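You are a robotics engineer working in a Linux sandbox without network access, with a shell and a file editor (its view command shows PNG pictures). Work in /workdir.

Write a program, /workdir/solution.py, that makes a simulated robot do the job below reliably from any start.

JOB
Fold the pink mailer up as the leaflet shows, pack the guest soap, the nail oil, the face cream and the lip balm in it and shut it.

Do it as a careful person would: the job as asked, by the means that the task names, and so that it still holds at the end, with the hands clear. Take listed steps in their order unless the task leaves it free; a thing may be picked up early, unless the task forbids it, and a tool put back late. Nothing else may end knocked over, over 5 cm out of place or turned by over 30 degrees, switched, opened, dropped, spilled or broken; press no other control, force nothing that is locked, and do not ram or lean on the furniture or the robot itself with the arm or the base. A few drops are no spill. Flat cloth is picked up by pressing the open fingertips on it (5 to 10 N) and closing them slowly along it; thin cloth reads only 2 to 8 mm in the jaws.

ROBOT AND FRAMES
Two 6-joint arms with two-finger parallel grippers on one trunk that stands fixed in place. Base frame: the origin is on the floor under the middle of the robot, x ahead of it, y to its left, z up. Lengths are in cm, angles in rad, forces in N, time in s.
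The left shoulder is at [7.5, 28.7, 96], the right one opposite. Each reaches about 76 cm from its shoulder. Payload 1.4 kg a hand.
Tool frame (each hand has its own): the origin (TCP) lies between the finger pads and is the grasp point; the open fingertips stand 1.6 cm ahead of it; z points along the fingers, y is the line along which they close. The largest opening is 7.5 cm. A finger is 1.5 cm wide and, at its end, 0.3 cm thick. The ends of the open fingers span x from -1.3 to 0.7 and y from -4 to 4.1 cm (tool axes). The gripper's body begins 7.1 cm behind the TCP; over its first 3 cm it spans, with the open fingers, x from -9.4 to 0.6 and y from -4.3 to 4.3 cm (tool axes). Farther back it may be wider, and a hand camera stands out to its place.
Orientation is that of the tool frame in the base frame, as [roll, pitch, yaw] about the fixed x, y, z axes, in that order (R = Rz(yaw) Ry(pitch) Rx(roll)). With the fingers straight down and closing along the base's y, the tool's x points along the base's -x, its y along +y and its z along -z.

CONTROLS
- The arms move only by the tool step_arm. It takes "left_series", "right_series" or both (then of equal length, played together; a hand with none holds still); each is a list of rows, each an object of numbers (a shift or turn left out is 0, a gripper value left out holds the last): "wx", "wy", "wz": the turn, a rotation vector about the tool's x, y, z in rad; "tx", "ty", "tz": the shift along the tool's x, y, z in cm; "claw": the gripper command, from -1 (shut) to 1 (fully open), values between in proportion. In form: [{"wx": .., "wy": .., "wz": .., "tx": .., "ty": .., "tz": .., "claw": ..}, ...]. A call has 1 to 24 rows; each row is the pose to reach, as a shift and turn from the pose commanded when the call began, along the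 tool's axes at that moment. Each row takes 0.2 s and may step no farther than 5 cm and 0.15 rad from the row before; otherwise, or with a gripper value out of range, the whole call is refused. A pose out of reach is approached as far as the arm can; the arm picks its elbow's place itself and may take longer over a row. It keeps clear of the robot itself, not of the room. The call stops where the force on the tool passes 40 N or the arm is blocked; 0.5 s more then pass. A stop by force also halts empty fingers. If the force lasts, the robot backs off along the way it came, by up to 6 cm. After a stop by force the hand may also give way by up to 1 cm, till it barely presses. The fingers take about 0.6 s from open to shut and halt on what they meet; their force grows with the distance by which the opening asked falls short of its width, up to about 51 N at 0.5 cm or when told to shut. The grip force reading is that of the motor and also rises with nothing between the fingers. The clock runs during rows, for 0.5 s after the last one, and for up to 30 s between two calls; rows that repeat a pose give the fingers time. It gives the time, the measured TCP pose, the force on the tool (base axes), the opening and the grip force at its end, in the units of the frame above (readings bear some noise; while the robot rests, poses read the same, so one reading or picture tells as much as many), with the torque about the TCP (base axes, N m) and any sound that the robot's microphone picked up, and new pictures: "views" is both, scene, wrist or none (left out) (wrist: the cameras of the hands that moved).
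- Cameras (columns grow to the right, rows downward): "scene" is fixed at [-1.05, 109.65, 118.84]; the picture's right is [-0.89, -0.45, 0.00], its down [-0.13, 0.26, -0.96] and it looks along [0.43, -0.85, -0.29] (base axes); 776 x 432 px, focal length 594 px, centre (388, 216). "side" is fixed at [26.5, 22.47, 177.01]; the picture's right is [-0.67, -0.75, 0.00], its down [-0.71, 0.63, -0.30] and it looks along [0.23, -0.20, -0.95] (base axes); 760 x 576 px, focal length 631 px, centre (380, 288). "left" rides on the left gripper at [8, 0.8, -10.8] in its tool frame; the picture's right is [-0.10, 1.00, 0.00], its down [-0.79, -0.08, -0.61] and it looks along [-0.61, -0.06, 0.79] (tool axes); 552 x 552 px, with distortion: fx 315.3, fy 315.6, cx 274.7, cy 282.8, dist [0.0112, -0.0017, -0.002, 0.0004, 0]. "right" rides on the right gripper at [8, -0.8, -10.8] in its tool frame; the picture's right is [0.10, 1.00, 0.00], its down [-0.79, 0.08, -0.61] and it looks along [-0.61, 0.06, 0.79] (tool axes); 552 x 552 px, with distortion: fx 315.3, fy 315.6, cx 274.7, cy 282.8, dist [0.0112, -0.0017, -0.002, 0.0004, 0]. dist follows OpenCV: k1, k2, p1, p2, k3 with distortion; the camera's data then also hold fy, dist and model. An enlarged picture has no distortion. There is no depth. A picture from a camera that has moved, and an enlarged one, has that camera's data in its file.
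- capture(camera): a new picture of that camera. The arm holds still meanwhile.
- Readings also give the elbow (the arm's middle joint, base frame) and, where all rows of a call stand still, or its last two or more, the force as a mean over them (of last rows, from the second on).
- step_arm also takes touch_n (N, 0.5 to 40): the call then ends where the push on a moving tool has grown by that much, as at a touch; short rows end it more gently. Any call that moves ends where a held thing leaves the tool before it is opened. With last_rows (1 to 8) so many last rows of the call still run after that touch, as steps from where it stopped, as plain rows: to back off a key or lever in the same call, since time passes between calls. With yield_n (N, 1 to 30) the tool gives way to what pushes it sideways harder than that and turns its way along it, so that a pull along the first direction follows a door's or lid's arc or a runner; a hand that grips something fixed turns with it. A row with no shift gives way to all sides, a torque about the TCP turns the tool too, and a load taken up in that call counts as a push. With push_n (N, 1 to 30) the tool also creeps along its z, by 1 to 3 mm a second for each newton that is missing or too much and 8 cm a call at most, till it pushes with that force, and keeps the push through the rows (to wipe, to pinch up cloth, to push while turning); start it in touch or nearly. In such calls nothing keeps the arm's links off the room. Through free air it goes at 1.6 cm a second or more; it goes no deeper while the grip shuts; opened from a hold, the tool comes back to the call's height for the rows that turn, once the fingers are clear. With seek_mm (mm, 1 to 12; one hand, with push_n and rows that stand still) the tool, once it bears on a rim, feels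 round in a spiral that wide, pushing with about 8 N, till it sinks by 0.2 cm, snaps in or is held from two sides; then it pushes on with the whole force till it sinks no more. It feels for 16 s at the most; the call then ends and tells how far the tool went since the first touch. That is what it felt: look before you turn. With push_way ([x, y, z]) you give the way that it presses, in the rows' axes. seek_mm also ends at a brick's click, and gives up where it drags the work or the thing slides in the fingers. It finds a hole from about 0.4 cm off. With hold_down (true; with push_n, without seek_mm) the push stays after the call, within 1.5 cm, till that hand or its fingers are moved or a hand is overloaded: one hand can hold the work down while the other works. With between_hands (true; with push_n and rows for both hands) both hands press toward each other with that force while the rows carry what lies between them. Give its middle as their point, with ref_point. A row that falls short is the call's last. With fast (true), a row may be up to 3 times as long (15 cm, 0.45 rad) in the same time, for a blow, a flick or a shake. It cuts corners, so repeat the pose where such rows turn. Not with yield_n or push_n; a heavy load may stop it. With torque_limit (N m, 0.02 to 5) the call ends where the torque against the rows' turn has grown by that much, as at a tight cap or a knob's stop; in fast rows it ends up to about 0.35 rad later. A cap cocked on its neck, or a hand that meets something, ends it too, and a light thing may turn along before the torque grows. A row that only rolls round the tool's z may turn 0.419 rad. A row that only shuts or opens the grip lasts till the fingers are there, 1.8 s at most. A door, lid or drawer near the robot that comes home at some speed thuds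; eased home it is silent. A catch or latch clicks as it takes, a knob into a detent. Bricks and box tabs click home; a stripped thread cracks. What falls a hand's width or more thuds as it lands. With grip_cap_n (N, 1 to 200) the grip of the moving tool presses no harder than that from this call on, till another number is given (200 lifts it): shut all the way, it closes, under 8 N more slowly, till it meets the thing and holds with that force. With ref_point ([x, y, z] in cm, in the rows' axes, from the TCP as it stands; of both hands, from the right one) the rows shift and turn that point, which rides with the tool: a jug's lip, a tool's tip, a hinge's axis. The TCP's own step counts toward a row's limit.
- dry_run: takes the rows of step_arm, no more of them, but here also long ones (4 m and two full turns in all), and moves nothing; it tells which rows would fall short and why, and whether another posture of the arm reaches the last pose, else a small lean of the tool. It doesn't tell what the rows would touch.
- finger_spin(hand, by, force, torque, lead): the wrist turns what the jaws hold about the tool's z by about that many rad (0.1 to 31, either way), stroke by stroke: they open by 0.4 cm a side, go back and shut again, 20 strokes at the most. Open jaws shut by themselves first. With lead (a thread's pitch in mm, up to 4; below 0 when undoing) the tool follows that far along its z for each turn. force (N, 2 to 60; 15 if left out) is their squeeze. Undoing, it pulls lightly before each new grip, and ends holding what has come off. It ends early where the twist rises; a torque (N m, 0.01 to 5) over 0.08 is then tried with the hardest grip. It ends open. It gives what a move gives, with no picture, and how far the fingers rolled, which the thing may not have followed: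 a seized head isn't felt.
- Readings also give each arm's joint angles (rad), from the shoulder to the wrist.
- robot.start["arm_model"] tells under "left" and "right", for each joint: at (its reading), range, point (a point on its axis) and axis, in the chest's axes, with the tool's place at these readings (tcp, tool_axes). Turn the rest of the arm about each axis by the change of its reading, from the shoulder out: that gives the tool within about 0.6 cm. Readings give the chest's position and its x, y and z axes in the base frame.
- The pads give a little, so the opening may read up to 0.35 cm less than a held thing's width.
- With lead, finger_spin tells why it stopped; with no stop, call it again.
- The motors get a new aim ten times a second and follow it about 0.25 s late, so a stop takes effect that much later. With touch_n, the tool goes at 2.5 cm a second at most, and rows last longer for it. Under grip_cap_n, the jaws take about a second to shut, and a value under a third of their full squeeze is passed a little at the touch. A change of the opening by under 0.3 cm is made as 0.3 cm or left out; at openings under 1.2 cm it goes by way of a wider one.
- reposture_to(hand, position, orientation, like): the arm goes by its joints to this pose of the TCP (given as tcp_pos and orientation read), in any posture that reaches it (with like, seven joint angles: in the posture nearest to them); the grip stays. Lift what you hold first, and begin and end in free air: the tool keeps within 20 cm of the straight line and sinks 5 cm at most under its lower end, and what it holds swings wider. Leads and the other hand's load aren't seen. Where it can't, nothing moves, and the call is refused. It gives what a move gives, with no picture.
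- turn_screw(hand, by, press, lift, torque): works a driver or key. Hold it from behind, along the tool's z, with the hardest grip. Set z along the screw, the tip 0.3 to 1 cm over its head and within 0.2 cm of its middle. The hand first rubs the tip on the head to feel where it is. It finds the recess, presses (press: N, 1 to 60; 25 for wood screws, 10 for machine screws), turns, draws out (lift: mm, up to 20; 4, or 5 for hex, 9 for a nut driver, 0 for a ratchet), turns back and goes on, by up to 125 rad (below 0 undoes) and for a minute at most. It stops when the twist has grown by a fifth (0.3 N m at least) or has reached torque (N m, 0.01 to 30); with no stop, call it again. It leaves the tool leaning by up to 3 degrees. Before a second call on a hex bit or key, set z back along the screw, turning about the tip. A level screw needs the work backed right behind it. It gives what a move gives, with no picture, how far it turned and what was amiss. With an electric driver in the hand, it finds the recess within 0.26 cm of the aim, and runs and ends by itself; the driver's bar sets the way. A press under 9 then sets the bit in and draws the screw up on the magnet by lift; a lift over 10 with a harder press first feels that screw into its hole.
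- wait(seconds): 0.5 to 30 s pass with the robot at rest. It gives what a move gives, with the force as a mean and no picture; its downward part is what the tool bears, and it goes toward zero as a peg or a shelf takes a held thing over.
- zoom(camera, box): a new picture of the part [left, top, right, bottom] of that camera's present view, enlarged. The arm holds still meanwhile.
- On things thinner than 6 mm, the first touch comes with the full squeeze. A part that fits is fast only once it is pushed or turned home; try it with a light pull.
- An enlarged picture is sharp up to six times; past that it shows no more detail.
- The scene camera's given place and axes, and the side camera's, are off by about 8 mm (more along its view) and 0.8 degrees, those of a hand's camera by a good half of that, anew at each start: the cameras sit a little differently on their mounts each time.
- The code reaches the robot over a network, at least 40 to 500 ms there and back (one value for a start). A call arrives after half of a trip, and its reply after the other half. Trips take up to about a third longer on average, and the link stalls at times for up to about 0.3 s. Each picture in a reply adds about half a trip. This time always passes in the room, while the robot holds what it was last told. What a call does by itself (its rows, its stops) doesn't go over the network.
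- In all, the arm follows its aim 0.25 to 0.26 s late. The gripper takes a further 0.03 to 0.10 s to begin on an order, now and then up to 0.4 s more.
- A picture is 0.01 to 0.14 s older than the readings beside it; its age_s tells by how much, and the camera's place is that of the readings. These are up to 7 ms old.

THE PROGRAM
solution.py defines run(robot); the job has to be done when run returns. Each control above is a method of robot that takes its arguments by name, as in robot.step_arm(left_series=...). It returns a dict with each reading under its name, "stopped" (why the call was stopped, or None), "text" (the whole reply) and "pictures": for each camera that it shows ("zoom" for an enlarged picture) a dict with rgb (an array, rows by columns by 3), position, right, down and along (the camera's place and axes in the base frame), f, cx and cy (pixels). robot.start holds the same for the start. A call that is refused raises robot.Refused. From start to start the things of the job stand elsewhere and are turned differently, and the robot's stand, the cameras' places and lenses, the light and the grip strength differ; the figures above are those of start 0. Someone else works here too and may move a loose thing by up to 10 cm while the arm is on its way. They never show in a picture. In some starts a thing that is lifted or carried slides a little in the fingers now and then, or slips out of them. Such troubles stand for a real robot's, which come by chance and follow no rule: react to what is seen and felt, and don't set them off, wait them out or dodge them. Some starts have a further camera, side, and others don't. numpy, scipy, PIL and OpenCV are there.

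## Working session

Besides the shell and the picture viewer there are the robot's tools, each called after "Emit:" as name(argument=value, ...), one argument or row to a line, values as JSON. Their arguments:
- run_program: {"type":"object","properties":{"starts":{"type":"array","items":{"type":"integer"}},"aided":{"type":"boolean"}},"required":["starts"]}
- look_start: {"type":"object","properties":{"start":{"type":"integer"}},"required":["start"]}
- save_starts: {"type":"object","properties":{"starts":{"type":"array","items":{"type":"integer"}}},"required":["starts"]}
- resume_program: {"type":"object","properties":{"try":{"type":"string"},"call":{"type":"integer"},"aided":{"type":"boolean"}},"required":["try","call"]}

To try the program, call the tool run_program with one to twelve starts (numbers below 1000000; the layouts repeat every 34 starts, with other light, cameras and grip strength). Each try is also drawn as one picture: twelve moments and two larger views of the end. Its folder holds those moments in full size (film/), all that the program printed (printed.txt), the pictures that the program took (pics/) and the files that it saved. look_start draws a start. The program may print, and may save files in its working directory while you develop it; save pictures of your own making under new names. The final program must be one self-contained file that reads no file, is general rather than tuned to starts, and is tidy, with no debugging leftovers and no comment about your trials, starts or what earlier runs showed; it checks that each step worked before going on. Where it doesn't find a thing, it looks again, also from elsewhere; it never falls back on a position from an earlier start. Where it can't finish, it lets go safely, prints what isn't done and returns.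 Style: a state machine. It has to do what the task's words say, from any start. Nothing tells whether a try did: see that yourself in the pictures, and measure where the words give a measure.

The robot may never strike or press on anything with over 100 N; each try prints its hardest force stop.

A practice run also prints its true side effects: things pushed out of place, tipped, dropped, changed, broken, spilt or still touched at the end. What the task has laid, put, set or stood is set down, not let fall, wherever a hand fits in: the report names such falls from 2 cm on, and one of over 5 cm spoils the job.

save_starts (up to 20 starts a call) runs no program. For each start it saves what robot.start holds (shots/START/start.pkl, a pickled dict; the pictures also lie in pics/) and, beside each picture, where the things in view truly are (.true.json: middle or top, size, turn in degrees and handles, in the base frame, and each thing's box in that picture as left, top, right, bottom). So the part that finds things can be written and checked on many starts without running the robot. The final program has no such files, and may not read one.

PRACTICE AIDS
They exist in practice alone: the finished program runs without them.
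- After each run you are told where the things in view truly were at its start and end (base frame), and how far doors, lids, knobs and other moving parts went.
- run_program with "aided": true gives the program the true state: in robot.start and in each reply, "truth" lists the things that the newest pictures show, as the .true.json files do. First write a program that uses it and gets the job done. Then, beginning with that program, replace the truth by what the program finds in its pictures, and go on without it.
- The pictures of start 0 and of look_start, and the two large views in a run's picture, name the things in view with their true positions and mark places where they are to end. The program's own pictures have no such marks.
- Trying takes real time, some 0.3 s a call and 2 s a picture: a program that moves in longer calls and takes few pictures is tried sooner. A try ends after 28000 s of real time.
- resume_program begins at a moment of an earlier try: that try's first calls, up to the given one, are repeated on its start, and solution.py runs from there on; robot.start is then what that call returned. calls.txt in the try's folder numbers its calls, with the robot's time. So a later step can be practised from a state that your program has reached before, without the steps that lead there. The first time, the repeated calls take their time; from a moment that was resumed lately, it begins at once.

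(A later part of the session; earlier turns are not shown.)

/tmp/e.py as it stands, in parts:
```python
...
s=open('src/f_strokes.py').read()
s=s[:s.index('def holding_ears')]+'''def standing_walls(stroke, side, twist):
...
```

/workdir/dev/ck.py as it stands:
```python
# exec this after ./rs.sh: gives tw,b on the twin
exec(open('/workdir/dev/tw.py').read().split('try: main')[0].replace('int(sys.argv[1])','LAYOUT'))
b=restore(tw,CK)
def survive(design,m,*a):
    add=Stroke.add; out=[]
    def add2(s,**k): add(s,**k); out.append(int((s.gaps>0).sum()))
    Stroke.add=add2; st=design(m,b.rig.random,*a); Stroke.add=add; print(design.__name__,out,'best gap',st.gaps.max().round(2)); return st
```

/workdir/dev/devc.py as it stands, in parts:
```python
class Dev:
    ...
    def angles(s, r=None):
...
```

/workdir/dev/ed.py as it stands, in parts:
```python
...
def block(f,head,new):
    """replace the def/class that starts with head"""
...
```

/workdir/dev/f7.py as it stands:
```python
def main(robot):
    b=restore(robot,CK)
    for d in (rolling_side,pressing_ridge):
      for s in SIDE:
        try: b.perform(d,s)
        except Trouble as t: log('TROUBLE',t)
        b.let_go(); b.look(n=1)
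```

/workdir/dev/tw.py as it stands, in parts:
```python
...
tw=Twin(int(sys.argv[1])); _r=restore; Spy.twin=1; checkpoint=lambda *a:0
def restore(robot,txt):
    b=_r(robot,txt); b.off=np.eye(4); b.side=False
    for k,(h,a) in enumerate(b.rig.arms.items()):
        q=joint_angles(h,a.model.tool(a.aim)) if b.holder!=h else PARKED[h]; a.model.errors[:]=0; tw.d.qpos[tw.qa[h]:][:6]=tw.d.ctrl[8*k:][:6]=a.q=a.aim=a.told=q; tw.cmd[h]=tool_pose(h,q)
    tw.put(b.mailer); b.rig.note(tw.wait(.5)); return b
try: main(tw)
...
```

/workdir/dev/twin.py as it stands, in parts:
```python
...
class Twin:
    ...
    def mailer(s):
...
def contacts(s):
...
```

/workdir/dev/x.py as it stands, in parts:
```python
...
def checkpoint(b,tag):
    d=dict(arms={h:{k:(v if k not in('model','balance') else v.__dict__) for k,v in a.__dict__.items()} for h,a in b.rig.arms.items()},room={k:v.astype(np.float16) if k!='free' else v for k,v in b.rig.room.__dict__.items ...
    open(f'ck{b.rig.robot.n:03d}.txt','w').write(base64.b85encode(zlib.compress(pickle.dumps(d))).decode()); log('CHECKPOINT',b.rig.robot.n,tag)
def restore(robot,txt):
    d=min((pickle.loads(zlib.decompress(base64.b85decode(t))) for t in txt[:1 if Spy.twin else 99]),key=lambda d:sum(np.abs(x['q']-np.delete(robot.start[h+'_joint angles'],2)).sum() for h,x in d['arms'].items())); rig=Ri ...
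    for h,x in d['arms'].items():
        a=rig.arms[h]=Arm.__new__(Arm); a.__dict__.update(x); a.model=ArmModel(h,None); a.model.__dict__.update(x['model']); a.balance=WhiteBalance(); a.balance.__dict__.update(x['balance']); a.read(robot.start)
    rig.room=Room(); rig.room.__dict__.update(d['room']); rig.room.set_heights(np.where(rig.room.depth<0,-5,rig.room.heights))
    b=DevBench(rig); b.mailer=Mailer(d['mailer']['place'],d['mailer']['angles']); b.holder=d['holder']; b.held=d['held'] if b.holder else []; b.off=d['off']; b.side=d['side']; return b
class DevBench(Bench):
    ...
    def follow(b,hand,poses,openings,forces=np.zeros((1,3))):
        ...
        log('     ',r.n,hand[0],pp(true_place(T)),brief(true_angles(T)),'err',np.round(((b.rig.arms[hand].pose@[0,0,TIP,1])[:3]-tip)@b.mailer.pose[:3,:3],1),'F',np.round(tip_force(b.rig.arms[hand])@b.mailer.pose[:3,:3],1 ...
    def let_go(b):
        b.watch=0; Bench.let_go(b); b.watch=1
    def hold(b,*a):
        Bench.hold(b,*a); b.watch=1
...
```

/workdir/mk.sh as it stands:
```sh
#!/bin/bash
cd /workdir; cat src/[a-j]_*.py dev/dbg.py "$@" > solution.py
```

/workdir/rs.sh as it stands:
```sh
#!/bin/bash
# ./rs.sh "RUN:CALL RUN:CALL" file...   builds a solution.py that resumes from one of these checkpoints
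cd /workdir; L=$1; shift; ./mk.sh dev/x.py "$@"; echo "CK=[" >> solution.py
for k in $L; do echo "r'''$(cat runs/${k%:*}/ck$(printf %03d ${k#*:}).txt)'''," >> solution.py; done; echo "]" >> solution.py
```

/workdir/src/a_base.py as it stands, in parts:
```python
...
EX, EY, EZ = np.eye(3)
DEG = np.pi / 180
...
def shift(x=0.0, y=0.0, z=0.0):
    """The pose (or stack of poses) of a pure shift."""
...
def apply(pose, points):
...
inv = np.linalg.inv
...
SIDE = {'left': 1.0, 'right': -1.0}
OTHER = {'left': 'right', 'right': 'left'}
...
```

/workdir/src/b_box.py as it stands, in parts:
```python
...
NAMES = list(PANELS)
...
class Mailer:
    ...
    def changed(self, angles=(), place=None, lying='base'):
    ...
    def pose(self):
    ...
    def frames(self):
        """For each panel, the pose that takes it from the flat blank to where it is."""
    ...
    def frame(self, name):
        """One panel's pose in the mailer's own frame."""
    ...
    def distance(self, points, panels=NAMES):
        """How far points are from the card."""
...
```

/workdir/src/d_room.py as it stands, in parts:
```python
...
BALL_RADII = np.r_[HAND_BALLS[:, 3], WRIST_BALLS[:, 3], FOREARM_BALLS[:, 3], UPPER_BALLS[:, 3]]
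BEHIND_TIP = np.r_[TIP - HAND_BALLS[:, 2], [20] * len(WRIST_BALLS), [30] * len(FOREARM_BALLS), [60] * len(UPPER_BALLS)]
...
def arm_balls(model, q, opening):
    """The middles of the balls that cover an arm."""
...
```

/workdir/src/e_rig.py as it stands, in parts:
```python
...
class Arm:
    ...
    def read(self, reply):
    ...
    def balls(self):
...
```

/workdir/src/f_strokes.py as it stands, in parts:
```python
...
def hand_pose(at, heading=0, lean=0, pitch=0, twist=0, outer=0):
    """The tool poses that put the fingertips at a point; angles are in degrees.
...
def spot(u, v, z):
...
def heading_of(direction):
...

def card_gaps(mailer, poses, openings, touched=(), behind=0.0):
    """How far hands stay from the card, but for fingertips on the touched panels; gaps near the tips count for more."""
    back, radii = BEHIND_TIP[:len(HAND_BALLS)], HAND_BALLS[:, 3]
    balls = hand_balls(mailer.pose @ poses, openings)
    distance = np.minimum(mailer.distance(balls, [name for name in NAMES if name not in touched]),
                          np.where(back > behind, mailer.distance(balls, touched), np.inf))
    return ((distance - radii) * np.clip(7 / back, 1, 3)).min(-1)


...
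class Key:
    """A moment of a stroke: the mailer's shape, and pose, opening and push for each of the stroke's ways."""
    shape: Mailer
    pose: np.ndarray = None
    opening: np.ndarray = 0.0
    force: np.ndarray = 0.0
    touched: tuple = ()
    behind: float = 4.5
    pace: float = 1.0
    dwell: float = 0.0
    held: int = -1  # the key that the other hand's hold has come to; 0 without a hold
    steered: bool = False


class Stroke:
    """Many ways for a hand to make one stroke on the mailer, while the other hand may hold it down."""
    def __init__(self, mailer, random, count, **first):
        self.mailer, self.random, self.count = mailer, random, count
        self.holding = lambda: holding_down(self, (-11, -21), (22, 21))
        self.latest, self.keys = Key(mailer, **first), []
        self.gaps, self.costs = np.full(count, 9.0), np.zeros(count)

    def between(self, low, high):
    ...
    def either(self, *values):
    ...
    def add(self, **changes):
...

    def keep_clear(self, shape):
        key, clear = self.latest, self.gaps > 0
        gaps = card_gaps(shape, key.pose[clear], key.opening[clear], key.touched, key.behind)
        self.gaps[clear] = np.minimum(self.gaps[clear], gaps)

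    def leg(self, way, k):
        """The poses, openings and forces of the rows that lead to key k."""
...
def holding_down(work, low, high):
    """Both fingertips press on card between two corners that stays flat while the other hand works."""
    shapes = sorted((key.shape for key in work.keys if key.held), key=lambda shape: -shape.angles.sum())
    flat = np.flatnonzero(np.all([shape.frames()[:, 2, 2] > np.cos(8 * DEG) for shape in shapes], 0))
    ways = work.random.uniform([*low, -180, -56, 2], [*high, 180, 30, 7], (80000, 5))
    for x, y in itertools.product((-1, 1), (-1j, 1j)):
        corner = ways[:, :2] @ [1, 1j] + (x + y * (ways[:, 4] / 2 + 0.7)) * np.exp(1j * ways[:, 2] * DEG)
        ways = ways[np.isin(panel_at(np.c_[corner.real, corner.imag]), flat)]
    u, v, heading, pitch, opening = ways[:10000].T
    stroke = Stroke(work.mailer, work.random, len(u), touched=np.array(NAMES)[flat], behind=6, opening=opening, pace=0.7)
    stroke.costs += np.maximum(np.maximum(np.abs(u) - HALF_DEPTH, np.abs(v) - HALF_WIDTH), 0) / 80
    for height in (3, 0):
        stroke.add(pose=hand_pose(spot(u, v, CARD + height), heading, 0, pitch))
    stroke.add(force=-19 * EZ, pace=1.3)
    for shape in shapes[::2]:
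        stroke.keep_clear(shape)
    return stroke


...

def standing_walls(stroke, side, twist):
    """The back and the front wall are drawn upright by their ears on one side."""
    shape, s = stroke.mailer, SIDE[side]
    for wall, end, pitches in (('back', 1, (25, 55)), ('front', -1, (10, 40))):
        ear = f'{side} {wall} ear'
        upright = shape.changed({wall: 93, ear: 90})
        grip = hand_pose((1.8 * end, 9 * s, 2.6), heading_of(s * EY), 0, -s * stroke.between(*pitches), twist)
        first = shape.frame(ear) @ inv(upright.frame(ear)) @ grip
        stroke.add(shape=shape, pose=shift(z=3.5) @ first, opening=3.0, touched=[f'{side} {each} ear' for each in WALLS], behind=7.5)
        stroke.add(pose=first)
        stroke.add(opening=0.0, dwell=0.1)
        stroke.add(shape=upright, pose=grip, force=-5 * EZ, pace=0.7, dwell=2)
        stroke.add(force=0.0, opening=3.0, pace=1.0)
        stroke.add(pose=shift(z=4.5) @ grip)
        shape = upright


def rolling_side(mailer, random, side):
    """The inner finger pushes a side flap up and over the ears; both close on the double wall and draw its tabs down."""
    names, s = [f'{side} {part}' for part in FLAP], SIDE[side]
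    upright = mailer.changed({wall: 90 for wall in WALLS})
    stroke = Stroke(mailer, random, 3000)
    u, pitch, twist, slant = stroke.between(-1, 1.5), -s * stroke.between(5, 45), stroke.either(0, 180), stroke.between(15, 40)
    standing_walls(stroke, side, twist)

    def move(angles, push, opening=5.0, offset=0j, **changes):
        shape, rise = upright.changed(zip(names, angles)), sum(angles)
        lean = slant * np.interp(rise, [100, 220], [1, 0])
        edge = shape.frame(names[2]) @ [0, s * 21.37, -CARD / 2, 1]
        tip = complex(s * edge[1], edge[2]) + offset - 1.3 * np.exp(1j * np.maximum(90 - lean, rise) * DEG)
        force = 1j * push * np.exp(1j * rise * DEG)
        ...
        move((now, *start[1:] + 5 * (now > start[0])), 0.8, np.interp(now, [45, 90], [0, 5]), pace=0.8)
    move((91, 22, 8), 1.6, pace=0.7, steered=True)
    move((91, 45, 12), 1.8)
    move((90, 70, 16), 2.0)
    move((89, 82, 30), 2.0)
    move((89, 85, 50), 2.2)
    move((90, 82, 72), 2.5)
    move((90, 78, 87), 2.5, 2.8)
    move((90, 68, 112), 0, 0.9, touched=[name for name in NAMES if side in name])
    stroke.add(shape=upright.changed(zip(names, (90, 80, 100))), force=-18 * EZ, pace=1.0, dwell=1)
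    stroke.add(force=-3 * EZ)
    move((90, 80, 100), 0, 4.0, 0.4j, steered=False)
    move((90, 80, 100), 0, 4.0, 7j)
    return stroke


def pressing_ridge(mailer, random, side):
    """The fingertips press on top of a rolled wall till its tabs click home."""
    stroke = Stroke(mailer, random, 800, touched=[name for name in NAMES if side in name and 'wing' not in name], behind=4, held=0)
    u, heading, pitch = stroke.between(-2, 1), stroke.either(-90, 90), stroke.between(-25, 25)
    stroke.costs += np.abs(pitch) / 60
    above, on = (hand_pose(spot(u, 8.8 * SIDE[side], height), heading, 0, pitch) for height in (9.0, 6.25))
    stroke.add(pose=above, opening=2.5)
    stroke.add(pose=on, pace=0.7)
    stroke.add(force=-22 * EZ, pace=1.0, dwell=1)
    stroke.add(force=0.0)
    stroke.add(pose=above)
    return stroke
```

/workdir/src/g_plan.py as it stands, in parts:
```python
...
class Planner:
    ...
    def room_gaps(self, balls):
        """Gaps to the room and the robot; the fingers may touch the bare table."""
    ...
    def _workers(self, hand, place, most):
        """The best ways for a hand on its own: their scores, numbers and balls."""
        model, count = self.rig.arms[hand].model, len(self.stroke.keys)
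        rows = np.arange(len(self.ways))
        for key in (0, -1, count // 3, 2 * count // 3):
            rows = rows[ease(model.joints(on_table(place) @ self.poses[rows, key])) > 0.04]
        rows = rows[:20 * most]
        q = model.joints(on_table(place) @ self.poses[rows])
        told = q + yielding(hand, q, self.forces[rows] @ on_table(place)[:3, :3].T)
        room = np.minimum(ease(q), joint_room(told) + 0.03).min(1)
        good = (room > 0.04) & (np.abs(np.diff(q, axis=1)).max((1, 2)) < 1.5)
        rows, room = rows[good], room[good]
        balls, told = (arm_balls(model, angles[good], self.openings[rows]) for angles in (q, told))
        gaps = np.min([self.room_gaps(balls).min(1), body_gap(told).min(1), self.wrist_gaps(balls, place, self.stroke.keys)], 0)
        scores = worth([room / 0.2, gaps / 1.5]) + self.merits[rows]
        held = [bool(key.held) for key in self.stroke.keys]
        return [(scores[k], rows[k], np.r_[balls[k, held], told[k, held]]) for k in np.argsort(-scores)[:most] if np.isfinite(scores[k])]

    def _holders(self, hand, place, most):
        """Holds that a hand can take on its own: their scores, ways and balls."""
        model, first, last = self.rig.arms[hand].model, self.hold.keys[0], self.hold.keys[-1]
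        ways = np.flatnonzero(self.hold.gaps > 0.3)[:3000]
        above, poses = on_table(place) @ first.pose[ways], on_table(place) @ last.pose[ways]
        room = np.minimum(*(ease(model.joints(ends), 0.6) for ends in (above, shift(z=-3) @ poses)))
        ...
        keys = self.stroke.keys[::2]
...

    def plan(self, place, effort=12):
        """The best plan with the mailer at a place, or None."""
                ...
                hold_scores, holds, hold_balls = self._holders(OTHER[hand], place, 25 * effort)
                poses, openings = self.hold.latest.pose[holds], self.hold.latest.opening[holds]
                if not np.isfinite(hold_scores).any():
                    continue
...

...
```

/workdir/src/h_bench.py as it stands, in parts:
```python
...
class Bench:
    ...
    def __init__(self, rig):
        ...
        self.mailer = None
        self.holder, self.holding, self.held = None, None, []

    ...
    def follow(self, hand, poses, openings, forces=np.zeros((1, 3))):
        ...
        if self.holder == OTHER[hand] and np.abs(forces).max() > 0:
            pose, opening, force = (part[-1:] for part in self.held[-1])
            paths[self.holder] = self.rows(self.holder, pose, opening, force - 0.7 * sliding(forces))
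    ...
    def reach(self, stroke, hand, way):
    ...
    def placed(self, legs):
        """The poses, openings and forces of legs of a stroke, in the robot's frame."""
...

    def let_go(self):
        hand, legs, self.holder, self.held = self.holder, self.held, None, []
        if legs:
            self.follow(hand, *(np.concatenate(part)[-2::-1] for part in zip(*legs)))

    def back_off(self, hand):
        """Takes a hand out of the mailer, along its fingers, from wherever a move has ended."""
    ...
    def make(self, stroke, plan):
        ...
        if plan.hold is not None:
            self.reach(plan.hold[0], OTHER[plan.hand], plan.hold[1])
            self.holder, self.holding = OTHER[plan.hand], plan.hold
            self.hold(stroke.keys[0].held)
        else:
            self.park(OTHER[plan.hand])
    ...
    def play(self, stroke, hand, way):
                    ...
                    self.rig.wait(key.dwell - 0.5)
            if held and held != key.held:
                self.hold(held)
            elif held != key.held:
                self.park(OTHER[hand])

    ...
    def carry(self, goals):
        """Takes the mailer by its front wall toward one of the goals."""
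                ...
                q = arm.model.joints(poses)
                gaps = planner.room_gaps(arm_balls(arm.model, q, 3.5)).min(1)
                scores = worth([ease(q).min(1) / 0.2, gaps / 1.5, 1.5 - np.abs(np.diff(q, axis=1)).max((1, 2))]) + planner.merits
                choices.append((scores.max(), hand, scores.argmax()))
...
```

```bash
cd /workdir && sed -n 1,60p src/d_room.py; cat > /tmp/a.py <<'E'
LAYOUT=18; exec(open('/workdir/dev/ck.py').read())
st=survive(rolling_side,b.mailer,'right')
kc=Stroke.keep_clear
def k2(s,sh): kc(s,sh); print((s.gaps>.3).sum(),end=' ')
Stroke.keep_clear=k2; h=st.holding(); print(h.count,h.latest.touched)
E
timeout 300 python /tmp/a.py
```

```text
# ---------------------------------------------------------------- keeping clear

def _hand_balls():
    """Balls that cover a hand: x, y, z and radius in the tool frame, and the finger (-1, 0, 1) that carries each."""
    finger = ((0.15, 0.15, (0.45, -0.45)), (1.0, 0.25, (0.35, -1.1)), (2.0, 0.35, (0.25, -0.75, -1.75)),
              (3.0, 0.52, (0.1, -1.1, -2.3)), (4.0, 0.75, (-0.15, -1.5, -2.95)), (5.5, 1.1, (-0.5, -2.5, -4.5)),
              (7.0, 1.4, (-0.8, -3.2, -5.6, -8.0)))
    balls = [(x, side * radius, TIP - back, radius, side) for back, radius, xs in finger for x in xs for side in (-1, 1)]
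    balls += [(x, y, -8.3, 1.5, 0) for x in (-1, -4.4, -7.8) for y in (-2.9, 0, 2.9)]
    balls += [(-4.4, 0, -12, 3.0, 0), (-4.4, 0, -16.6, 3.3, 0), (8.7, 0, -11.7, 1.7, 0), (5.5, 0, -11.5, 1.0, 0),
              (2.5, 0, -11.5, 1.0, 0)]
    return np.array(balls)


HAND_BALLS = _hand_balls()
WRIST_BALLS = np.array([(6.7, 0, -7.6, 3.7), (6.4, 0, -4.5, 3.2)])
FOREARM_BALLS = np.array([(25, 0, 5.7, 5.2), (20.5, 0, 5.8, 5.2), (15, 0, 5, 5.7), (9, 0, 4.5, 6.8), (2.5, 0, 4.5, 8.4),
                          (-0.5, 0, 0, 6.8)])
UPPER_BALLS = np.array([(0, 0, 0, 6), (0, 0, 7, 5), (0, 0, 13, 4.5), (0, 0, 19, 4.5)])
BALL_RADII = np.r_[HAND_BALLS[:, 3], WRIST_BALLS[:, 3], FOREARM_BALLS[:, 3], UPPER_BALLS[:, 3]]
BEHIND_TIP = np.r_[TIP - HAND_BALLS[:, 2], [20] * len(WRIST_BALLS), [30] * len(FOREARM_BALLS), [60] * len(UPPER_BALLS)]


def hand_balls(pose, opening):
    return apply(pose, HAND_BALLS[:, :3] + np.asarray(opening, float)[..., None, None] / 2 * HAND_BALLS[:, 4:] * EY)


def arm_balls(model, q, opening):
    """The middles of the balls that cover an arm."""
    links = model.links(q)
    return np.concatenate([hand_balls(links[5], opening), apply(links[3], WRIST_BALLS[:, :3]),
                           apply(links[2], FOREARM_BALLS[:, :3]), apply(links[1], UPPER_BALLS[:, :3])], -2)


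def _outer_balls():
    """Enough of the balls to tell how near two arms are."""
    middles, chosen = hand_balls(np.eye(4), WIDE), []
    for k in np.argsort(-HAND_BALLS[:, 3], kind='stable'):
        if all(np.linalg.norm(middles[k] - middles[j]) + HAND_BALLS[k, 3] - HAND_BALLS[j, 3] > 2.5 for j in chosen):
            chosen.append(k)
    return np.r_[chosen, 0, 1, len(HAND_BALLS):len(BALL_RADII)]


OUTER_BALLS = _outer_balls()


def gap_between(balls, others):
    """For each posture of one arm, its smallest gap to the other arm in any of its postures."""
    balls, others, radii = balls[..., OUTER_BALLS, :], others[..., OUTER_BALLS, :].reshape(-1, 3), BALL_RADII[OUTER_BALLS]
    apart = np.unique(np.round(others / 1.5) @ [1e6, 1e3, 1] + np.resize(radii, len(others)) / 10, return_index=True)[1]
    distance = (cdist(balls.reshape(-1, 3), others[apart]) - radii[apart % len(radii)]).min(1)
    return (distance.reshape(balls.shape[:-1]) - radii).min(-1)


def body_gap(balls):
    """For each posture of an arm, its smallest gap to the robot's platform, its mast and its own upper arm."""
    x, y, z = np.moveaxis(balls, -1, 0)
    platform = np.hypot(np.maximum(x - 15.5, 0), np.maximum(np.abs(z - 86) - 4, 0))
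rolling_side [2649, 1755, 1744, 686, 686, 686, 686, 686, 686, 484, 484, 456, 456, 456, 456, 456, 456, 456, 456, 456, 454, 340, 209, 208, 207, 206, 206, 205, 205, 205, 205, 205, 205] best gap 0.55
2568 999 87 87 87 81 56 36 27 27 27 11 11 11 11 11 11 11 11 5015 ['base']
```

```bash
cd /workdir && cat > /tmp/e.py <<'E'
import sys; sys.path.insert(0,'dev'); from ed import *
sub('f',"    held: int = -1  # the key that the other hand's hold has come to; 0 without a hold","    held: bool = True")
sub('f',"        self.latest, self.keys = Key(mailer, **first), []","        self.latest, self.keys, self.pause = Key(mailer, **first), [], None")
sub('f','''    def keep_clear(self, shape):''','''    def hold_during(self, work, force):
        """The hand presses down, and pauses while the other one works."""
        self.add(force=-force * EZ, pace=1.3)
        self.pause = len(self.keys) - 1
        for key in work.keys[::-2]:
            if key.held:
                self.keep_clear(key.shape)
        self.add(force=0.0)

    def keep_clear(self, shape):''')
sub('f','''    shapes = sorted((key.shape for key in work.keys if key.held), key=lambda shape: -shape.angles.sum())
    flat = np.flatnonzero(np.all([shape.frames()[:, 2, 2] > np.cos(8 * DEG) for shape in shapes], 0))
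''','''    flat = np.flatnonzero(np.all([key.shape.frames()[:, 2, 2] > np.cos(8 * DEG) for key in work.keys if key.held], 0))
''')
sub('f','''    stroke.add(force=-19 * EZ, pace=1.3)
    for shape in shapes[::2]:
        stroke.keep_clear(shape)
''','''    stroke.hold_during(work, 19)
    stroke.add(pose=stroke.keys[0].pose)
''')
block('f','def standing_walls','''
def drawing_up(stroke, side, wall, twist, **changes):
    """The fingers take an ear of the front or the back wall and draw that wall upright."""
    shape, s, ear = stroke.latest.shape, SIDE[side], f'{side} {wall} ear'
    u, pitches = (1.8, (30, 55)) if wall == 'back' else (-1.8, (10, 40))
    upright = shape.changed({wall: 92, ear: 90})
    grip = hand_pose((u, 9 * s, 2.6), heading_of(s * EY), 0, -s * stroke.between(*pitches), twist)
    first = shape.frame(ear) @ inv(upright.frame(ear)) @ grip
    stroke.add(pose=shift(z=3.5) @ first, opening=3.0, touched=side_parts(side), behind=7.5)
    stroke.add(pose=first)
    stroke.add(opening=0.0, pace=0.6)
    stroke.add(shape=upright, pose=grip, force=-5 * EZ, **changes)


def releasing(stroke, height):
    stroke.add(force=0.0, opening=3.5, pace=1.0)
    stroke.add(pose=shift(z=height) @ stroke.latest.pose, pace=1.4)


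def holding_side(work, side):
    """The fingers hold a side by its double wall or, before that is rolled, by its back ear."""
    stroke, s = Stroke(work.mailer, work.random, 600), SIDE[side]
    if work.mailer[f'{side} outer'] < 75:
        drawing_up(stroke, side, 'back', stroke.either(0, 180))
    else:
        grip = hand_pose(spot(stroke.between(-2, 1.5), 9 * s, 2.0), heading_of(s * EY), 0, -s * stroke.between(5, 45), stroke.either(0, 180))
        stroke.add(pose=shift(z=5.5) @ grip, opening=3.5, touched=side_parts(side), behind=7.5)
        stroke.add(pose=grip)
        stroke.add(opening=0.9, pace=0.5)
    stroke.hold_during(work, 15)
    releasing(stroke, 5.5)
    return stroke
''')
sub('f','''    stroke = Stroke(mailer, random, 3000)
    u, pitch''','''    stroke = Stroke(mailer, random, 2000)
    stroke.holding = lambda: holding_side(stroke, OTHER[side])
    stroke.latest.shape = mailer.changed({'back': 90})
    u, pitch''')
sub('f',"    standing_walls(stroke, side, twist)\n","    drawing_up(stroke, side, 'front', twist, dwell=2)\n    releasing(stroke, 4.5)\n")
sub('f',"touched=[name for name in NAMES if side in name and 'wing' not in name], behind=4, held=0","touched=side_parts(side), behind=4, held=0")
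sub('f',"touched=[name for name in NAMES if side in name])","touched=side_parts(side))")
sub('f',"held=0","held=False",0)
sub('f','''def card_gaps(''','''def side_parts(side):
    return [name for name in NAMES if side in name and 'wing' not in name]


def card_gaps(''')
sub('g',"self.hold.keys[0], self.hold.keys[-1]","self.hold.keys[0], self.hold.keys[self.hold.pause]")
sub('g',"                poses, openings = self.hold.latest.pose[holds], self.hold.latest.opening[holds]\n","                poses, openings = (getattr(self.hold.keys[self.hold.pause], part)[holds] for part in ('pose', 'opening'))\n")
sub('g',"held = [bool(key.held) for","held = [key.held for")
sub('h',"self.holder, self.holding, self.held = None, None, []","self.holder, self.held, self.leaving = None, None, None")
sub('h',"for part in self.held[-1])","for part in self.held)")
block('h','def hold(','''
    def hold(self, hand, stroke, way):
        self.reach(stroke, hand, way)
        legs = [stroke.leg(way, k) for k in range(1, len(stroke.keys))]
        self.holder, self.held, self.leaving = hand, self.placed(legs[:stroke.pause]), self.placed(legs[stroke.pause:])
        self.follow(hand, *self.held)
        self.mailer = stroke.keys[stroke.pause].shape
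''')
block('h','def let_go(','''
    def let_go(self):
        hand, self.holder = self.holder, None
        if hand is not None:
            self.follow(hand, *self.leaving)
''')
sub('h','''            self.reach(plan.hold[0], OTHER[plan.hand], plan.hold[1])
            self.holder, self.holding = OTHER[plan.hand], plan.hold
            self.hold(stroke.keys[0].held)
''','''            self.hold(OTHER[plan.hand], *plan.hold)
''')
sub('h','''            if held and held != key.held:
                self.hold(held)
            elif held != key.held:
''','''            if held != key.held:
''')
sub('h',"                gaps = planner.room_gaps(arm_balls(arm.model, q, 3.5)).min(1)\n","""                balls = arm_balls(arm.model, q, 3.5)
                card = self.mailer.distance(apply(self.mailer.pose @ inv(places[::3]), balls[:, 1:-1])) - BALL_RADII
                gaps = np.minimum(planner.room_gaps(balls).min(1), card[..., BEHIND_TIP >= 20].min((1, 2)))
""")
sub('dev/x.py',"held=b.held,","held=b.held,leaving=b.leaving,")
sub('dev/x.py',"b.held=d['held'] if b.holder else [];","b.held=d['held']; b.leaving=d.get('leaving') or (b.holder and [np.concatenate(p)[-2::-1] for p in zip(*d['held'])]);")
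block('dev/x.py','def hold(b','')
E
python /tmp/e.py; ./rs.sh "037_start18:284" dev/f7.py; timeout 500 python dev/tw.py 18 2>&1 | grep -v 'CHECK\|  fit' | cut -c1-170 | tail -64
```

```text
      5 r (34.95 23.98 -8.7) front=74 back=68 lfe=85 lbe=81 lo=26 lw=14 rfe=84 rbe=85 ro=28 err [ 0.  -0.  -0.1] F [-0.1 -0.2  0.3] jaw 0.28
      7 r (46.14 15.67 -7.6) front=73 back=52 lfe=85 lbe=81 lo=25 lw=14 rfe=84 rbe=85 ro=26 err [-0.1 -0.  -0.1] F [ 0.  -0.2  0.4] jaw 0.28
      9 r (46.14 15.68 -7.6) front=73 back=53 lfe=85 lbe=81 lo=25 lw=14 rfe=84 rbe=85 ro=26 err [-0.   0.1  0. ] F [ 0.  -0.2  0.2] jaw 3.5
      11 r (46.14 15.68 -7.6) front=73 back=53 lfe=85 lbe=81 lo=25 lw=14 rfe=84 rbe=85 ro=26 err [0.  0.  0.1] F [ 0.1  0.2 -0.3] jaw 3.5
23s  true (46.14 15.68 -7.6) front=73 back=53 lfe=85 lbe=81 lo=25 lw=14 rfe=84 rbe=85 ro=26 | est  
      20 l (46.16 15.68 -7.5) front=73 back=53 lfe=84 lbe=80 lo=25 lw=14 rfe=84 rbe=85 ro=26 err [ 0.  -0.   0.1] F [ 0.1  0.1 -0.1] jaw 0.28
      22 l (44.81 14.53 -15.6) front=72 back=54 lfe=84 lbe=80 lo=25 lw=14 rfe=84 rbe=85 ro=26 err [ 0.   0.  -0.1] F [-0.3 -0.1  0.7] jaw 0.27
      24 l (44.80 14.52 -15.7) front=72 back=54 lfe=84 lbe=80 lo=25 lw=14 rfe=84 rbe=85 ro=26 err [ 0.1 -0.1  0.1] F [ 0.3  0.2 -0.6] jaw 3.5
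      26 l (44.80 14.52 -15.7) front=72 back=54 lfe=84 lbe=80 lo=25 lw=14 rfe=84 rbe=85 ro=26 err [ 0.   0.  -0.1] F [-0.1 -0.1  0.2] jaw 3.5
41s  true (44.80 14.52 -15.7) front=72 back=54 lfe=84 lbe=80 lo=25 lw=14 rfe=84 rbe=85 ro=26 | est  
   plan left -0.70 [-3.0,9.4,4.0] up[-7,0,7] cam[-7,-1,-7] hold [1.8,-9.0,8.6] up[-8,0,6] cam[-6,0,-8] 3.5 call 31
      35 r (45.86 14.15 -19.6) front=67 back=92 lfe=76 lbe=70 lw=13 rfe=71 rbe=87 ro=23 err [ 0.7 -0.4 -0.2] F [ -2.3  -0.4 -11.4] jaw 0.27
      38 l (46.12 14.22 -21.9) front=87 back=92 lfe=83 lbe=70 lw=13 rfe=62 rbe=85 ro=10 err [0.6 0.7 0.8] F [ 1.3 -0.3 -8.7] jaw 0.26
      42 l (46.10 14.26 -22.1) front=85 back=91 lfe=83 lbe=71 lo=3 lw=13 rfe=58 rbe=84 ro=12 err [-0.6 -0.9 -0.6] F [-0.3  0.2  0.7] jaw 5.0
      44 l (46.10 14.27 -22.1) front=86 back=91 lfe=83 lbe=71 lo=3 lw=13 rfe=57 rbe=84 ro=11 err [-0.8 -0.7 -0.7] F [-0.1  0.   0.3] jaw 5.0
      46 l (46.10 14.27 -22.1) front=86 back=91 lfe=83 lbe=71 lo=3 lw=13 rfe=56 rbe=84 ro=11 err [-1.  -0.1 -0.8] F [ 0.2 -0.1 -0.3] jaw 5.0
      48 l (46.10 14.26 -22.1) front=86 back=91 lfe=83 lbe=71 lo=3 lw=13 rfe=56 rbe=84 ro=11 err [-0.9  0.4 -0.7] F [ 0.2 -0.  -0.5] jaw 5.0
      50 l (46.11 14.26 -22.1) front=85 back=91 lfe=83 lbe=71 lo=3 lw=13 rfe=55 rbe=84 ro=11 err [-0.8  0.9 -0.6] F [ 0.3  0.  -0.6] jaw 5.0
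      52 l (46.11 14.26 -22.2) front=85 back=91 lfe=83 lbe=71 lo=3 lw=13 rfe=55 rbe=84 ro=11 err [-0.5  1.4 -0.3] F [ 0.3 -0.1 -0.6] jaw 5.0
      54 l (46.12 14.25 -22.2) front=85 back=91 lfe=83 lbe=71 lo=3 lw=13 rfe=54 rbe=84 ro=10 err [-0.2  1.5 -0. ] F [ 0.4 -0.  -0.8] jaw 2.8
      56 l (46.12 14.24 -22.3) front=85 back=92 lfe=90 lbe=71 lo=3 lw=13 rfe=53 rbe=84 ro=10 err [0.1 1.9 0.3] F [ 0.4 -3.  -0.6] jaw 0.93
      58 l (46.09 14.24 -22.2) front=81 back=91 lfe=87 lbe=71 lo=4 lw=13 rfe=53 rbe=84 ro=15 err [-0.1  2.6 -0.1] F [ -0.1  -3.5 -16.8] jaw 0.94
      61 l (46.04 14.23 -21.9) front=79 back=91 lfe=86 lbe=72 lo=4 lw=13 rfe=52 rbe=84 ro=18 err [-0.2  2.8 -0.1] F [ 0.6 -4.4 -2.3] jaw 0.93
      63 l (46.03 14.23 -22.0) front=78 back=91 lfe=87 lbe=72 lo=5 lw=13 rfe=52 rbe=84 ro=19 err [ 0.   0.1 -0. ] F [-0.1  0.   0.1] jaw 4.0
90s  true (45.99 14.65 -21.0) front=74 back=63 lfe=86 lbe=72 lo=14 lw=13 rfe=64 rbe=85 ro=25 | est  
      71 l (46.01 14.64 -21.0) front=74 back=63 lfe=86 lbe=72 lo=14 lw=13 rfe=65 rbe=85 ro=25 err [ 0.  -0.   0.1] F [ 0.1  0.1 -0.2] jaw 0.28
      73 l (47.30 15.31 3.4) front=71 back=56 lfe=86 lbe=72 lo=15 lw=13 rfe=65 rbe=84 ro=25 err [ 0.2 -0.1  0.2] F [-0.   0.2 -0.9] jaw 0.28
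      75 l (47.29 15.31 3.4) front=71 back=56 lfe=86 lbe=72 lo=15 lw=13 rfe=65 rbe=84 ro=25 err [ 0.  -0.1  0.1] F [ 0.2  0.1 -0.8] jaw 3.5
      77 l (47.29 15.31 3.4) front=71 back=56 lfe=86 lbe=72 lo=15 lw=13 rfe=65 rbe=84 ro=25 err [ 0. -0. -0.] F [-0.1 -0.   0. ] jaw 3.5
109s  true (47.29 15.31 3.4) front=71 back=56 lfe=86 lbe=72 lo=15 lw=13 rfe=65 rbe=84 ro=25 | est  
   plan right -0.73 [-3.4,-10.6,4.0] up[-7,2,6] cam[-5,4,-8] hold [1.8,9.0,8.6] up[-8,0,6] cam[-6,0,-8] 3.5 call 82
      86 l (45.21 16.17 -8.3) front=65 back=92 lfe=76 lbe=101 lo=15 lw=11 rfe=76 rbe=74 rt=4 ri=4 err [ 0.2 -0.3  0.2] F [ -0.9   0.5 -13.8] jaw 0.26
      89 r (45.25 16.16 -7.9) front=70 back=92 lid=-6 lfe=76 lbe=101 lo=16 lw=11 rfe=72 rbe=73 rt=4 ri=3 rw=-8 err [-1.4 -1.6 -1.8] F [ 0.4  0.9 -2.7] jaw 0
TROUBLE the right hand has lost the card
135s  true (46.26 15.69 -2.0) front=65 back=66 lfe=69 lbe=84 lo=15 lw=12 rfe=75 rbe=74 ro=16 | est  
   plan left -0.00 [0.9,8.8,6.3] up[0,0,10] cam[0,-10,0] call 94
      99 l (46.06 15.66 1.8) front=65 back=63 lfe=40 lbe=83 lo=8 lw=12 rfe=75 rbe=74 ro=16 err [-3.8  1.5 -5.6] F [-1.1 -0.1 -3.2] jaw 2.5
TROUBLE the left hand has lost the card
155s  true (45.84 15.73 2.6) front=65 back=63 lfe=65 lbe=83 lo=14 lw=12 rfe=75 rbe=74 ro=16 | est  
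   plan left -0.01 [-1.3,-8.8,6.3] up[0,0,10] cam[0,10,0] call 103
      106 l (45.88 15.72 2.4) front=60 back=61 lfe=65 lbe=83 lo=14 lw=12 rfe=26 rbe=74 ro=15 err [-2.8  0.6 -5.8] F [-0.6  0.5 -5.9] jaw 2.49
TROUBLE the left hand has lost the card
167s  true (45.58 15.36 1.9) front=60 back=61 lfe=65 lbe=83 lo=14 lw=12 rfe=64 rbe=74 ro=16 | est  
```

```bash
cd /workdir && grep -n "def save" -A6 dev/twin.py | cut -c1-250; grep -n "def contacts" -A5 dev/twin.py | cut -c1-250; grep -n "def put" -A7 dev/twin.py | cut -c1-250;  grep -n "def plastic\|def tick\|def advance\|def run" -A12 dev/twin.py | cut -c1-250
```

```text
100:    def save(s,cols=5,most=15):
101-        if not s.film: return
102-        ims=[s.film[i] for i in np.unique(np.linspace(0,len(s.film)-1,most).round().astype(int))]; ims+=[0*ims[0]]*(-len(ims)%cols)
103-        cv2.imwrite('/workdir/pics/sheet.png',np.vstack([np.hstack(ims[i:i+cols]) for i in range(0,len(ims),cols)])[...,::-1])
104-    def capture(s,camera):
105-        s.n+=1; p=dict(s.st['pictures'][camera]); p['dist']=np.zeros(5); p['fy']=p['f']
106-        p['rgb']=s.render(tool_pose(camera,s.d.qpos[s.qa[camera]:][:6])@s.mount[camera],552,552,p['f'],p['cx'],p['cy']); return dict(s.rep(),pictures={camera:p})
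123:def contacts(s):
124-    out={}; f=np.zeros(6); P=inv(s.mailer().pose)
125-    def nm(g):
126-        b=s.m.geom_bodyid[g]; n=s.m.body(b).name
127-        return NAMES[int(n[1:])] if n[:1]=='p' and n[1:].isdigit() else n or (s.m.joint(s.m.body_jntadr[b]).name if s.m.body_jntadr[b]>=0 else 'hand')
128-    for i in range(s.d.ncon):
58:    def put(s,ml):
59-        a=s.m.joint('box').qposadr[0]; p=ml.place; s.d.qpos[a:a+7]=[p[0]/100,p[1]/100,.7415,np.cos(p[2]/2),0,0,np.sin(p[2]/2)]
60-        s.d.qpos[s.ci]=ml.angles[1:]; s.m.qpos_spring[s.ci]=.9*ml.angles[1:]; s.mx=1.7*ml.angles[1:]; mujoco.mj_forward(s.m,s.d)
61-    def mailer(s):
62-        b=s.d.body('p0'); ml=Mailer([*b.xpos[:2]*100,np.arctan2(b.xmat[3],b.xmat[0])],np.r_[0,s.d.qpos[s.ci]]); ml.tilt=np.arccos(min(1,b.xmat[8]))/DEG; return ml
63-    def rep(s):
64-        r=dict(stopped=None,text='',time_s=s.d.time); s.t=s.d.time
65-        for h in SIDE:
69:    def tick(s):
70-        for k,h in enumerate(SIDE):
71-            c=s.d.ctrl[8*k+6:][:2]; c+=np.clip(((s.claw[h]+1)*.01875 if s.claw[h]>-1 else -.002)-c,-.00125,.00125)
72-        mujoco.mj_step(s.m,s.d,10); th=s.d.qpos[s.ci]; p=s.m.qpos_spring[s.ci]; y=12*DEG
73-        s.mx=np.maximum(s.mx,th); sb=np.maximum(14*DEG,PAR['sb']*s.mx*np.minimum(s.mx/(80*DEG),1)); p=np.clip(p,th-sb,th+sb); p=p+np.maximum(th-.8*sb-p,0)*.02/7
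74-        s.m.qpos_spring[s.ci]=p; s.m.jnt_stiffness[s.cj]=s.k0/sb
75-        if s.every and s.d.time>=s.next: s.next=s.d.time+s.every; s.snap()
76-    def step_arm(s,**kw):
77-        s.n+=1; S={h:kw[h+'_series'] for h in SIDE if h+'_series' in kw}; T0=dict(s.cmd)
78-        for i in range(len(list(S.values())[0])):
79-            a=s.d.ctrl.copy(); b=a.copy()
80-            for k,h in enumerate(SIDE):
81-                if h in S: r=S[h][i]; s.cmd[h]=T0[h]@nudge([r[c] for c in 'tx ty tz wx wy wz'.split()]); b[8*k:][:6]=joint_angles(h,s.cmd[h]); s.claw[h]=r['claw']
```

```bash
cd /workdir && cat > /tmp/a.py <<'E'
LAYOUT=18; exec(open('/workdir/dev/ck.py').read())
t=tw.tick; seen=set()
def tick():
    t()
    if tw.mailer()['back']<65 and len(seen)<1: seen.add(1); print(tw.d.time); contacts(tw); raise SystemExit
tw.tick=tick
b.carry([np.array([46.14,15.67,-7.6*DEG])])
E
timeout 300 python /tmp/a.py | cut -c1-200; sed -n 8,40p dev/twin.py | grep -n -i "leaf\|obst\|height" | cut -c1-250
```

```text
      5 r (34.95 23.97 -8.7) front=74 back=68 lfe=85 lbe=81 lo=26 lw=14 rfe=84 rbe=85 ro=28 err [ 0.  -0.  -0.1] F [-0.1 -0.2  0.3] jaw 0.28
12.920000000000984
```

```bash
cd /workdir && sed -i 's/contacts(tw);/print(contacts(tw),pp(tw.mailer().place));/' /tmp/a.py; timeout 300 python /tmp/a.py | cut -c1-600
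```

```text
      5 r (34.95 23.97 -8.7) front=74 back=68 lfe=85 lbe=81 lo=26 lw=14 rfe=84 rbe=85 ro=28 err [ 0.  -0.  -0.1] F [-0.1 -0.2  0.3] jaw 0.28
12.920000000000984
      ('world', 'guest soap') F[-0.  -0.   0.3] at[  0.  -31.6   0.6]
      ('world', 'nail oil') F[0.  0.  0.3] at[  9.7 -40.3   0.6]
      ('face cream', 'world') F[ 0.   0.  -0.3] at[  8.7 -30.4   0.6]
      ('lip balm', 'world') F[ 0.   0.  -0.3] at[  1.1 -41.5   0.6]
      ('front', 'rightf1') F[-48.5  -0.5 -12.7] at[-7.1 -5.3  5. ]
      ('front', 'rightf-1') F[48.4  0.5 12.4] at[-6.8 -5.3  5.1] (35.58 23.39 -7.9)
```

```bash
cd /workdir && grep -n "damping\|PAR=" dev/twin.py | cut -c1-330; grep -n "density\|mass" dev/twin.py | cut -c1-260
```

```text
6:PAR=dict(sb=.57,My=.75,Ms=.65,K=.42,rho=.03,mu_f=1.0,mu_t=.7,mu_c=.6,neg=-100,k0=.54,k1=.65)
15:        J=lambda j,ax,ref=0: f'<joint name="{h}{j}" axis="{ax}" ref="{ref}" damping="{KD[j]}" armature=".02" frictionloss="{DB[j]*KP[j]}" solimpfriction=".999 .999 .001" solreffriction=".004 1"/>'
17:        fing=''.join(f'<body gravcomp="1"><joint name="{h}f{sg}" type="slide" axis="0 {sg} 0" damping="150" armature=".5"/>'+''.join(G(f'type="mesh" mesh="f{sg}{k}"',.02) for k in range(3))+'</body>' for sg in (1,-1))
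37:        j=f'<joint name="c{i}" axis="{_v(CREASE_AXIS[i])}" stiffness="{L}" damping="{L*.06}" armature="2e-5" range="{PAR["neg"]*DEG} {(120 if "inner" in n or "top" in n else 136 if n in WALLS else 178)*DEG}"/>' if i else '<freejoint name="box"/>'
16:        G=lambda a,m=.3,c='.25 .25 .25': f'<geom {a} mass="{m}" rgba="{c} 1" contype="{2 if s>0 else 4}" conaffinity="{5 if s>0 else 3}" friction="{PAR["mu_f"]} .005 .0001" priority="2"/>'
33:            p=p-CREASE_AT[i]; c=f'density="{PAR["rho"]*5000}" rgba=".85 .65 .7 1" friction="{PAR["mu_c"]} .005 .0001"'
42:        items+=f'<body name="{n}" pos="{_v(t["centre"])}" euler="0 0 {t["yaw"]*DEG}"><freejoint/><geom condim="4" mass=".03" rgba="{c} 1" '+(f'type="box" size="{_v(s)}"' if s[0]!=s[1] else f'type="cylinder" size="{_v(s[1:])}"')+'/></body>'
```

```bash
cd /workdir && grep -n "frictionloss\|dof_damping" dev/twin.py | cut -c1-300 | tail -2; sed -i 's/damping="{L\*.06}"/damping="{L*.3}"/' dev/twin.py;  timeout 500 python dev/tw.py 18 2>&1 | grep -v 'CHECK\|  fit' | cut -c1-170 | head -32
```

```text
15:        J=lambda j,ax,ref=0: f'<joint name="{h}{j}" axis="{ax}" ref="{ref}" damping="{KD[j]}" armature=".02" frictionloss="{DB[j]*KP[j]}" solimpfriction=".999 .999 .001" solreffriction=".004 1"/>'
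54:        s.qa={h:m.joint(h+'0').qposadr[0] for h in SIDE}; s.ca=m.joint('c1').qposadr[0]; s.ci=np.array([m.joint(f'c{i}').qposadr[0] for i in range(1,17)]); s.cj=[m.joint(f'c{i}').id for i in range(1,17)]; s.k0=m.jnt_stiffness[s.cj]/PAR['K']*np.r_[[PAR['My']]*4,[PAR['Ms']]*12]; dof=m.jnt_dofadr[s.
      5 r (35.69 23.80 -10.6) front=74 back=60 lfe=84 lbe=78 lo=24 lw=14 rfe=84 rbe=83 ro=25 err [0.6 0.5 0.3] F [-1.  -1.   0.6] jaw 0
      7 r (46.31 15.70 -7.7) front=74 back=54 lfe=84 lbe=78 lo=24 lw=14 rfe=84 rbe=83 ro=25 err [-0.1  0.6  0.2] F [ 0.1 -0.9  0.4] jaw 0.28
      9 r (46.32 15.69 -7.6) front=74 back=54 lfe=84 lbe=78 lo=24 lw=14 rfe=84 rbe=83 ro=25 err [-0.2  0.3 -0. ] F [ 0.2 -0.6  0.6] jaw 3.5
      11 r (46.32 15.69 -7.6) front=74 back=54 lfe=84 lbe=78 lo=24 lw=14 rfe=84 rbe=83 ro=25 err [0.  0.  0.1] F [ 0.1  0.2 -0.3] jaw 3.5
22s  true (46.32 15.69 -7.6) front=74 back=54 lfe=84 lbe=78 lo=24 lw=14 rfe=84 rbe=83 ro=25 | est  
      20 l (46.35 15.70 -7.4) front=74 back=54 lfe=84 lbe=78 lo=24 lw=14 rfe=84 rbe=83 ro=25 err [ 0.  -0.   0.1] F [ 0.1  0.1 -0.1] jaw 0.28
      22 l (44.65 14.43 -15.7) front=74 back=54 lfe=84 lbe=78 lo=24 lw=14 rfe=84 rbe=83 ro=25 err [-0.   0.  -0.1] F [-0.3 -0.1  0.7] jaw 0.28
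      24 l (44.65 14.43 -15.7) front=74 back=54 lfe=84 lbe=78 lo=24 lw=14 rfe=84 rbe=83 ro=25 err [ 0.1 -0.1  0.1] F [ 0.2  0.2 -0.6] jaw 3.5
      26 l (44.65 14.43 -15.7) front=73 back=54 lfe=84 lbe=78 lo=24 lw=13 rfe=84 rbe=83 ro=25 err [ 0.  0. -0.] F [-0.1 -0.1  0.2] jaw 3.5
40s  true (44.65 14.43 -15.7) front=73 back=54 lfe=84 lbe=78 lo=24 lw=13 rfe=84 rbe=83 ro=25 | est  
   plan left -0.60 [-2.9,9.4,3.9] up[-7,-1,7] cam[-7,-1,-7] hold [1.8,-9.0,8.6] up[-8,0,6] cam[-6,0,-8] 3.5 call 31
      37 r (48.97 13.96 -33.5) front=66 back=88 lfe=77 lbe=72 lo=15 lw=13 rfe=73 rbe=73 ro=16 err [ 0.4 -0.5  0.3] F [ -0.7   0.5 -12.3] jaw 0.26
      40 l (49.21 13.48 -36.5) front=67 back=89 lfe=77 lbe=75 lo=14 lw=13 rfe=60 rbe=71 ro=12 rt=4 ri=4 err [-2.2 -0.2 -1.6] F [ 0.1 -0.  -0.6] jaw 0
TROUBLE the left hand has lost the card
72s  true (48.85 14.63 -33.0) front=67 back=69 lfe=77 lbe=76 lo=23 lw=13 rfe=64 rbe=73 ro=23 | est  
TROUBLE the hands cannot get at the mailer
75s  true (48.85 14.63 -33.0) front=67 back=69 lfe=77 lbe=76 lo=23 lw=13 rfe=64 rbe=73 ro=23 | est  
   plan left -0.02 [0.8,8.8,6.3] up[0,0,10] cam[0,10,0] call 48
      53 l (48.85 14.63 -33.0) front=67 back=69 lfe=77 lbe=76 lo=23 lw=13 rfe=65 rbe=73 ro=23 err [-3.4 -2.4 -5.7] F [-1.3 -0.6 -8.7] jaw 2.5
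TROUBLE the left hand has lost the card
94s  true (48.85 14.63 -33.0) front=67 back=68 lfe=77 lbe=76 lo=23 lw=13 rfe=65 rbe=73 ro=24 | est  
   plan left -0.00 [-0.1,-8.8,6.3] up[0,0,10] cam[0,-10,0] call 57
      60 l (48.85 14.63 -33.0) front=66 back=68 lfe=77 lbe=76 lo=23 lw=13 rfe=65 rbe=73 ro=24 err [-3.8  0.8 -5.7] F [-0.9  0.2 -4.9] jaw 2.5
TROUBLE the left hand has lost the card
106s  true (48.85 14.63 -33.0) front=66 back=68 lfe=77 lbe=76 lo=23 lw=13 rfe=65 rbe=73 ro=24 | est  
```

```bash
cd /workdir && sed -i 's/damping="{L\*.3}"/damping="{L*.1}"/' dev/twin.py; sed -i 's/    tw.put(b.mailer); b.rig.note/    b.holder=None; tw.put(b.mailer); b.rig.note/' dev/tw.py; timeout 500 python dev/tw.py 18 2>&1 | grep -v 'CHECK\|  fit' | cut -c1-170 | head -44
```

```text
      5 r (34.96 23.97 -8.7) front=74 back=68 lfe=85 lbe=81 lo=26 lw=14 rfe=84 rbe=85 ro=28 err [ 0.  -0.  -0.1] F [-0.2 -0.2  0.2] jaw 0.28
      7 r (46.15 15.67 -7.6) front=73 back=52 lfe=85 lbe=81 lo=25 lw=14 rfe=84 rbe=85 ro=26 err [-0.1 -0.  -0.1] F [ 0.  -0.2  0.4] jaw 0.28
      9 r (46.14 15.67 -7.6) front=73 back=53 lfe=85 lbe=81 lo=25 lw=14 rfe=84 rbe=85 ro=26 err [-0.   0.1  0. ] F [ 0.  -0.2  0.2] jaw 3.5
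      11 r (46.14 15.67 -7.6) front=73 back=53 lfe=85 lbe=81 lo=25 lw=14 rfe=84 rbe=85 ro=26 err [0.  0.  0.1] F [ 0.1  0.2 -0.3] jaw 3.5
23s  true (46.14 15.67 -7.6) front=73 back=53 lfe=85 lbe=81 lo=25 lw=14 rfe=84 rbe=85 ro=26 | est  
      20 l (46.17 15.68 -7.5) front=73 back=53 lfe=84 lbe=80 lo=25 lw=14 rfe=84 rbe=85 ro=26 err [ 0.  -0.   0.1] F [ 0.1  0.1 -0.1] jaw 0.28
      22 l (44.79 14.52 -15.6) front=72 back=54 lfe=84 lbe=80 lo=25 lw=14 rfe=84 rbe=85 ro=26 err [-0.   0.  -0.1] F [-0.3 -0.1  0.7] jaw 0.28
      24 l (44.79 14.52 -15.6) front=72 back=54 lfe=84 lbe=80 lo=25 lw=14 rfe=84 rbe=85 ro=26 err [ 0.1 -0.1  0.1] F [ 0.3  0.2 -0.6] jaw 3.5
      26 l (44.79 14.52 -15.6) front=72 back=54 lfe=84 lbe=80 lo=25 lw=14 rfe=84 rbe=85 ro=26 err [ 0.   0.  -0.1] F [-0.1 -0.1  0.2] jaw 3.5
42s  true (44.79 14.52 -15.6) front=72 back=54 lfe=84 lbe=80 lo=25 lw=14 rfe=84 rbe=85 ro=26 | est  
   plan left -0.69 [-3.0,9.4,4.0] up[-7,0,7] cam[-7,-1,-7] hold [1.8,-9.0,8.6] up[-8,0,6] cam[-6,0,-8] 3.5 call 31
      36 r (48.05 15.02 -34.7) front=66 back=92 lfe=76 lbe=69 lw=13 rfe=76 rbe=71 rt=7 ri=5 err [ 0.  -0.  -0.2] F [ -0.6  -0.3 -12.3] jaw 0.26
      39 l (48.22 14.86 -36.3) front=92 back=92 lfe=76 lbe=69 lw=13 rfe=68 rbe=69 rt=6 ri=4 err [ 2.1 -1.4  3.3] F [  5.2   2.3 -18.2] jaw 0
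TROUBLE the left hand has lost the card
71s  true (48.01 15.36 -33.1) front=76 back=68 lfe=76 lbe=70 lo=14 lw=13 rfe=68 rbe=72 ro=16 | est  
TROUBLE the hands cannot get at the mailer
72s  true (48.01 15.36 -33.1) front=76 back=68 lfe=76 lbe=70 lo=14 lw=13 rfe=68 rbe=72 ro=16 | est  
   plan left -0.03 [-1.5,8.8,6.3] up[0,0,10] cam[0,-10,0] call 47
      51 l (48.03 15.36 -32.9) front=60 back=65 lfe=25 lbe=70 lo=14 lw=13 rfe=68 rbe=72 ro=16 err [-2.9 -0.6 -5.8] F [-0.9 -0.1 -6.1] jaw 2.49
TROUBLE the left hand has lost the card
88s  true (47.96 15.75 -32.4) front=60 back=64 lfe=65 lbe=70 lo=14 lw=13 rfe=68 rbe=72 ro=16 | est  
   plan left -0.00 [-0.8,-8.8,6.3] up[0,0,10] cam[0,10,0] call 55
      59 l (47.73 15.48 -32.4) front=58 back=62 lfe=65 lbe=70 lo=14 lw=13 rfe=24 rbe=72 ro=15 rt=3 err [-3.3 -1.5 -5.3] F [-1.4  0.5 -4.9] jaw 2.49
TROUBLE the left hand has lost the card
103s  true (47.55 15.64 -33.2) front=58 back=61 lfe=65 lbe=70 lo=14 lw=13 rfe=64 rbe=72 ro=16 rt=3 | est  
```

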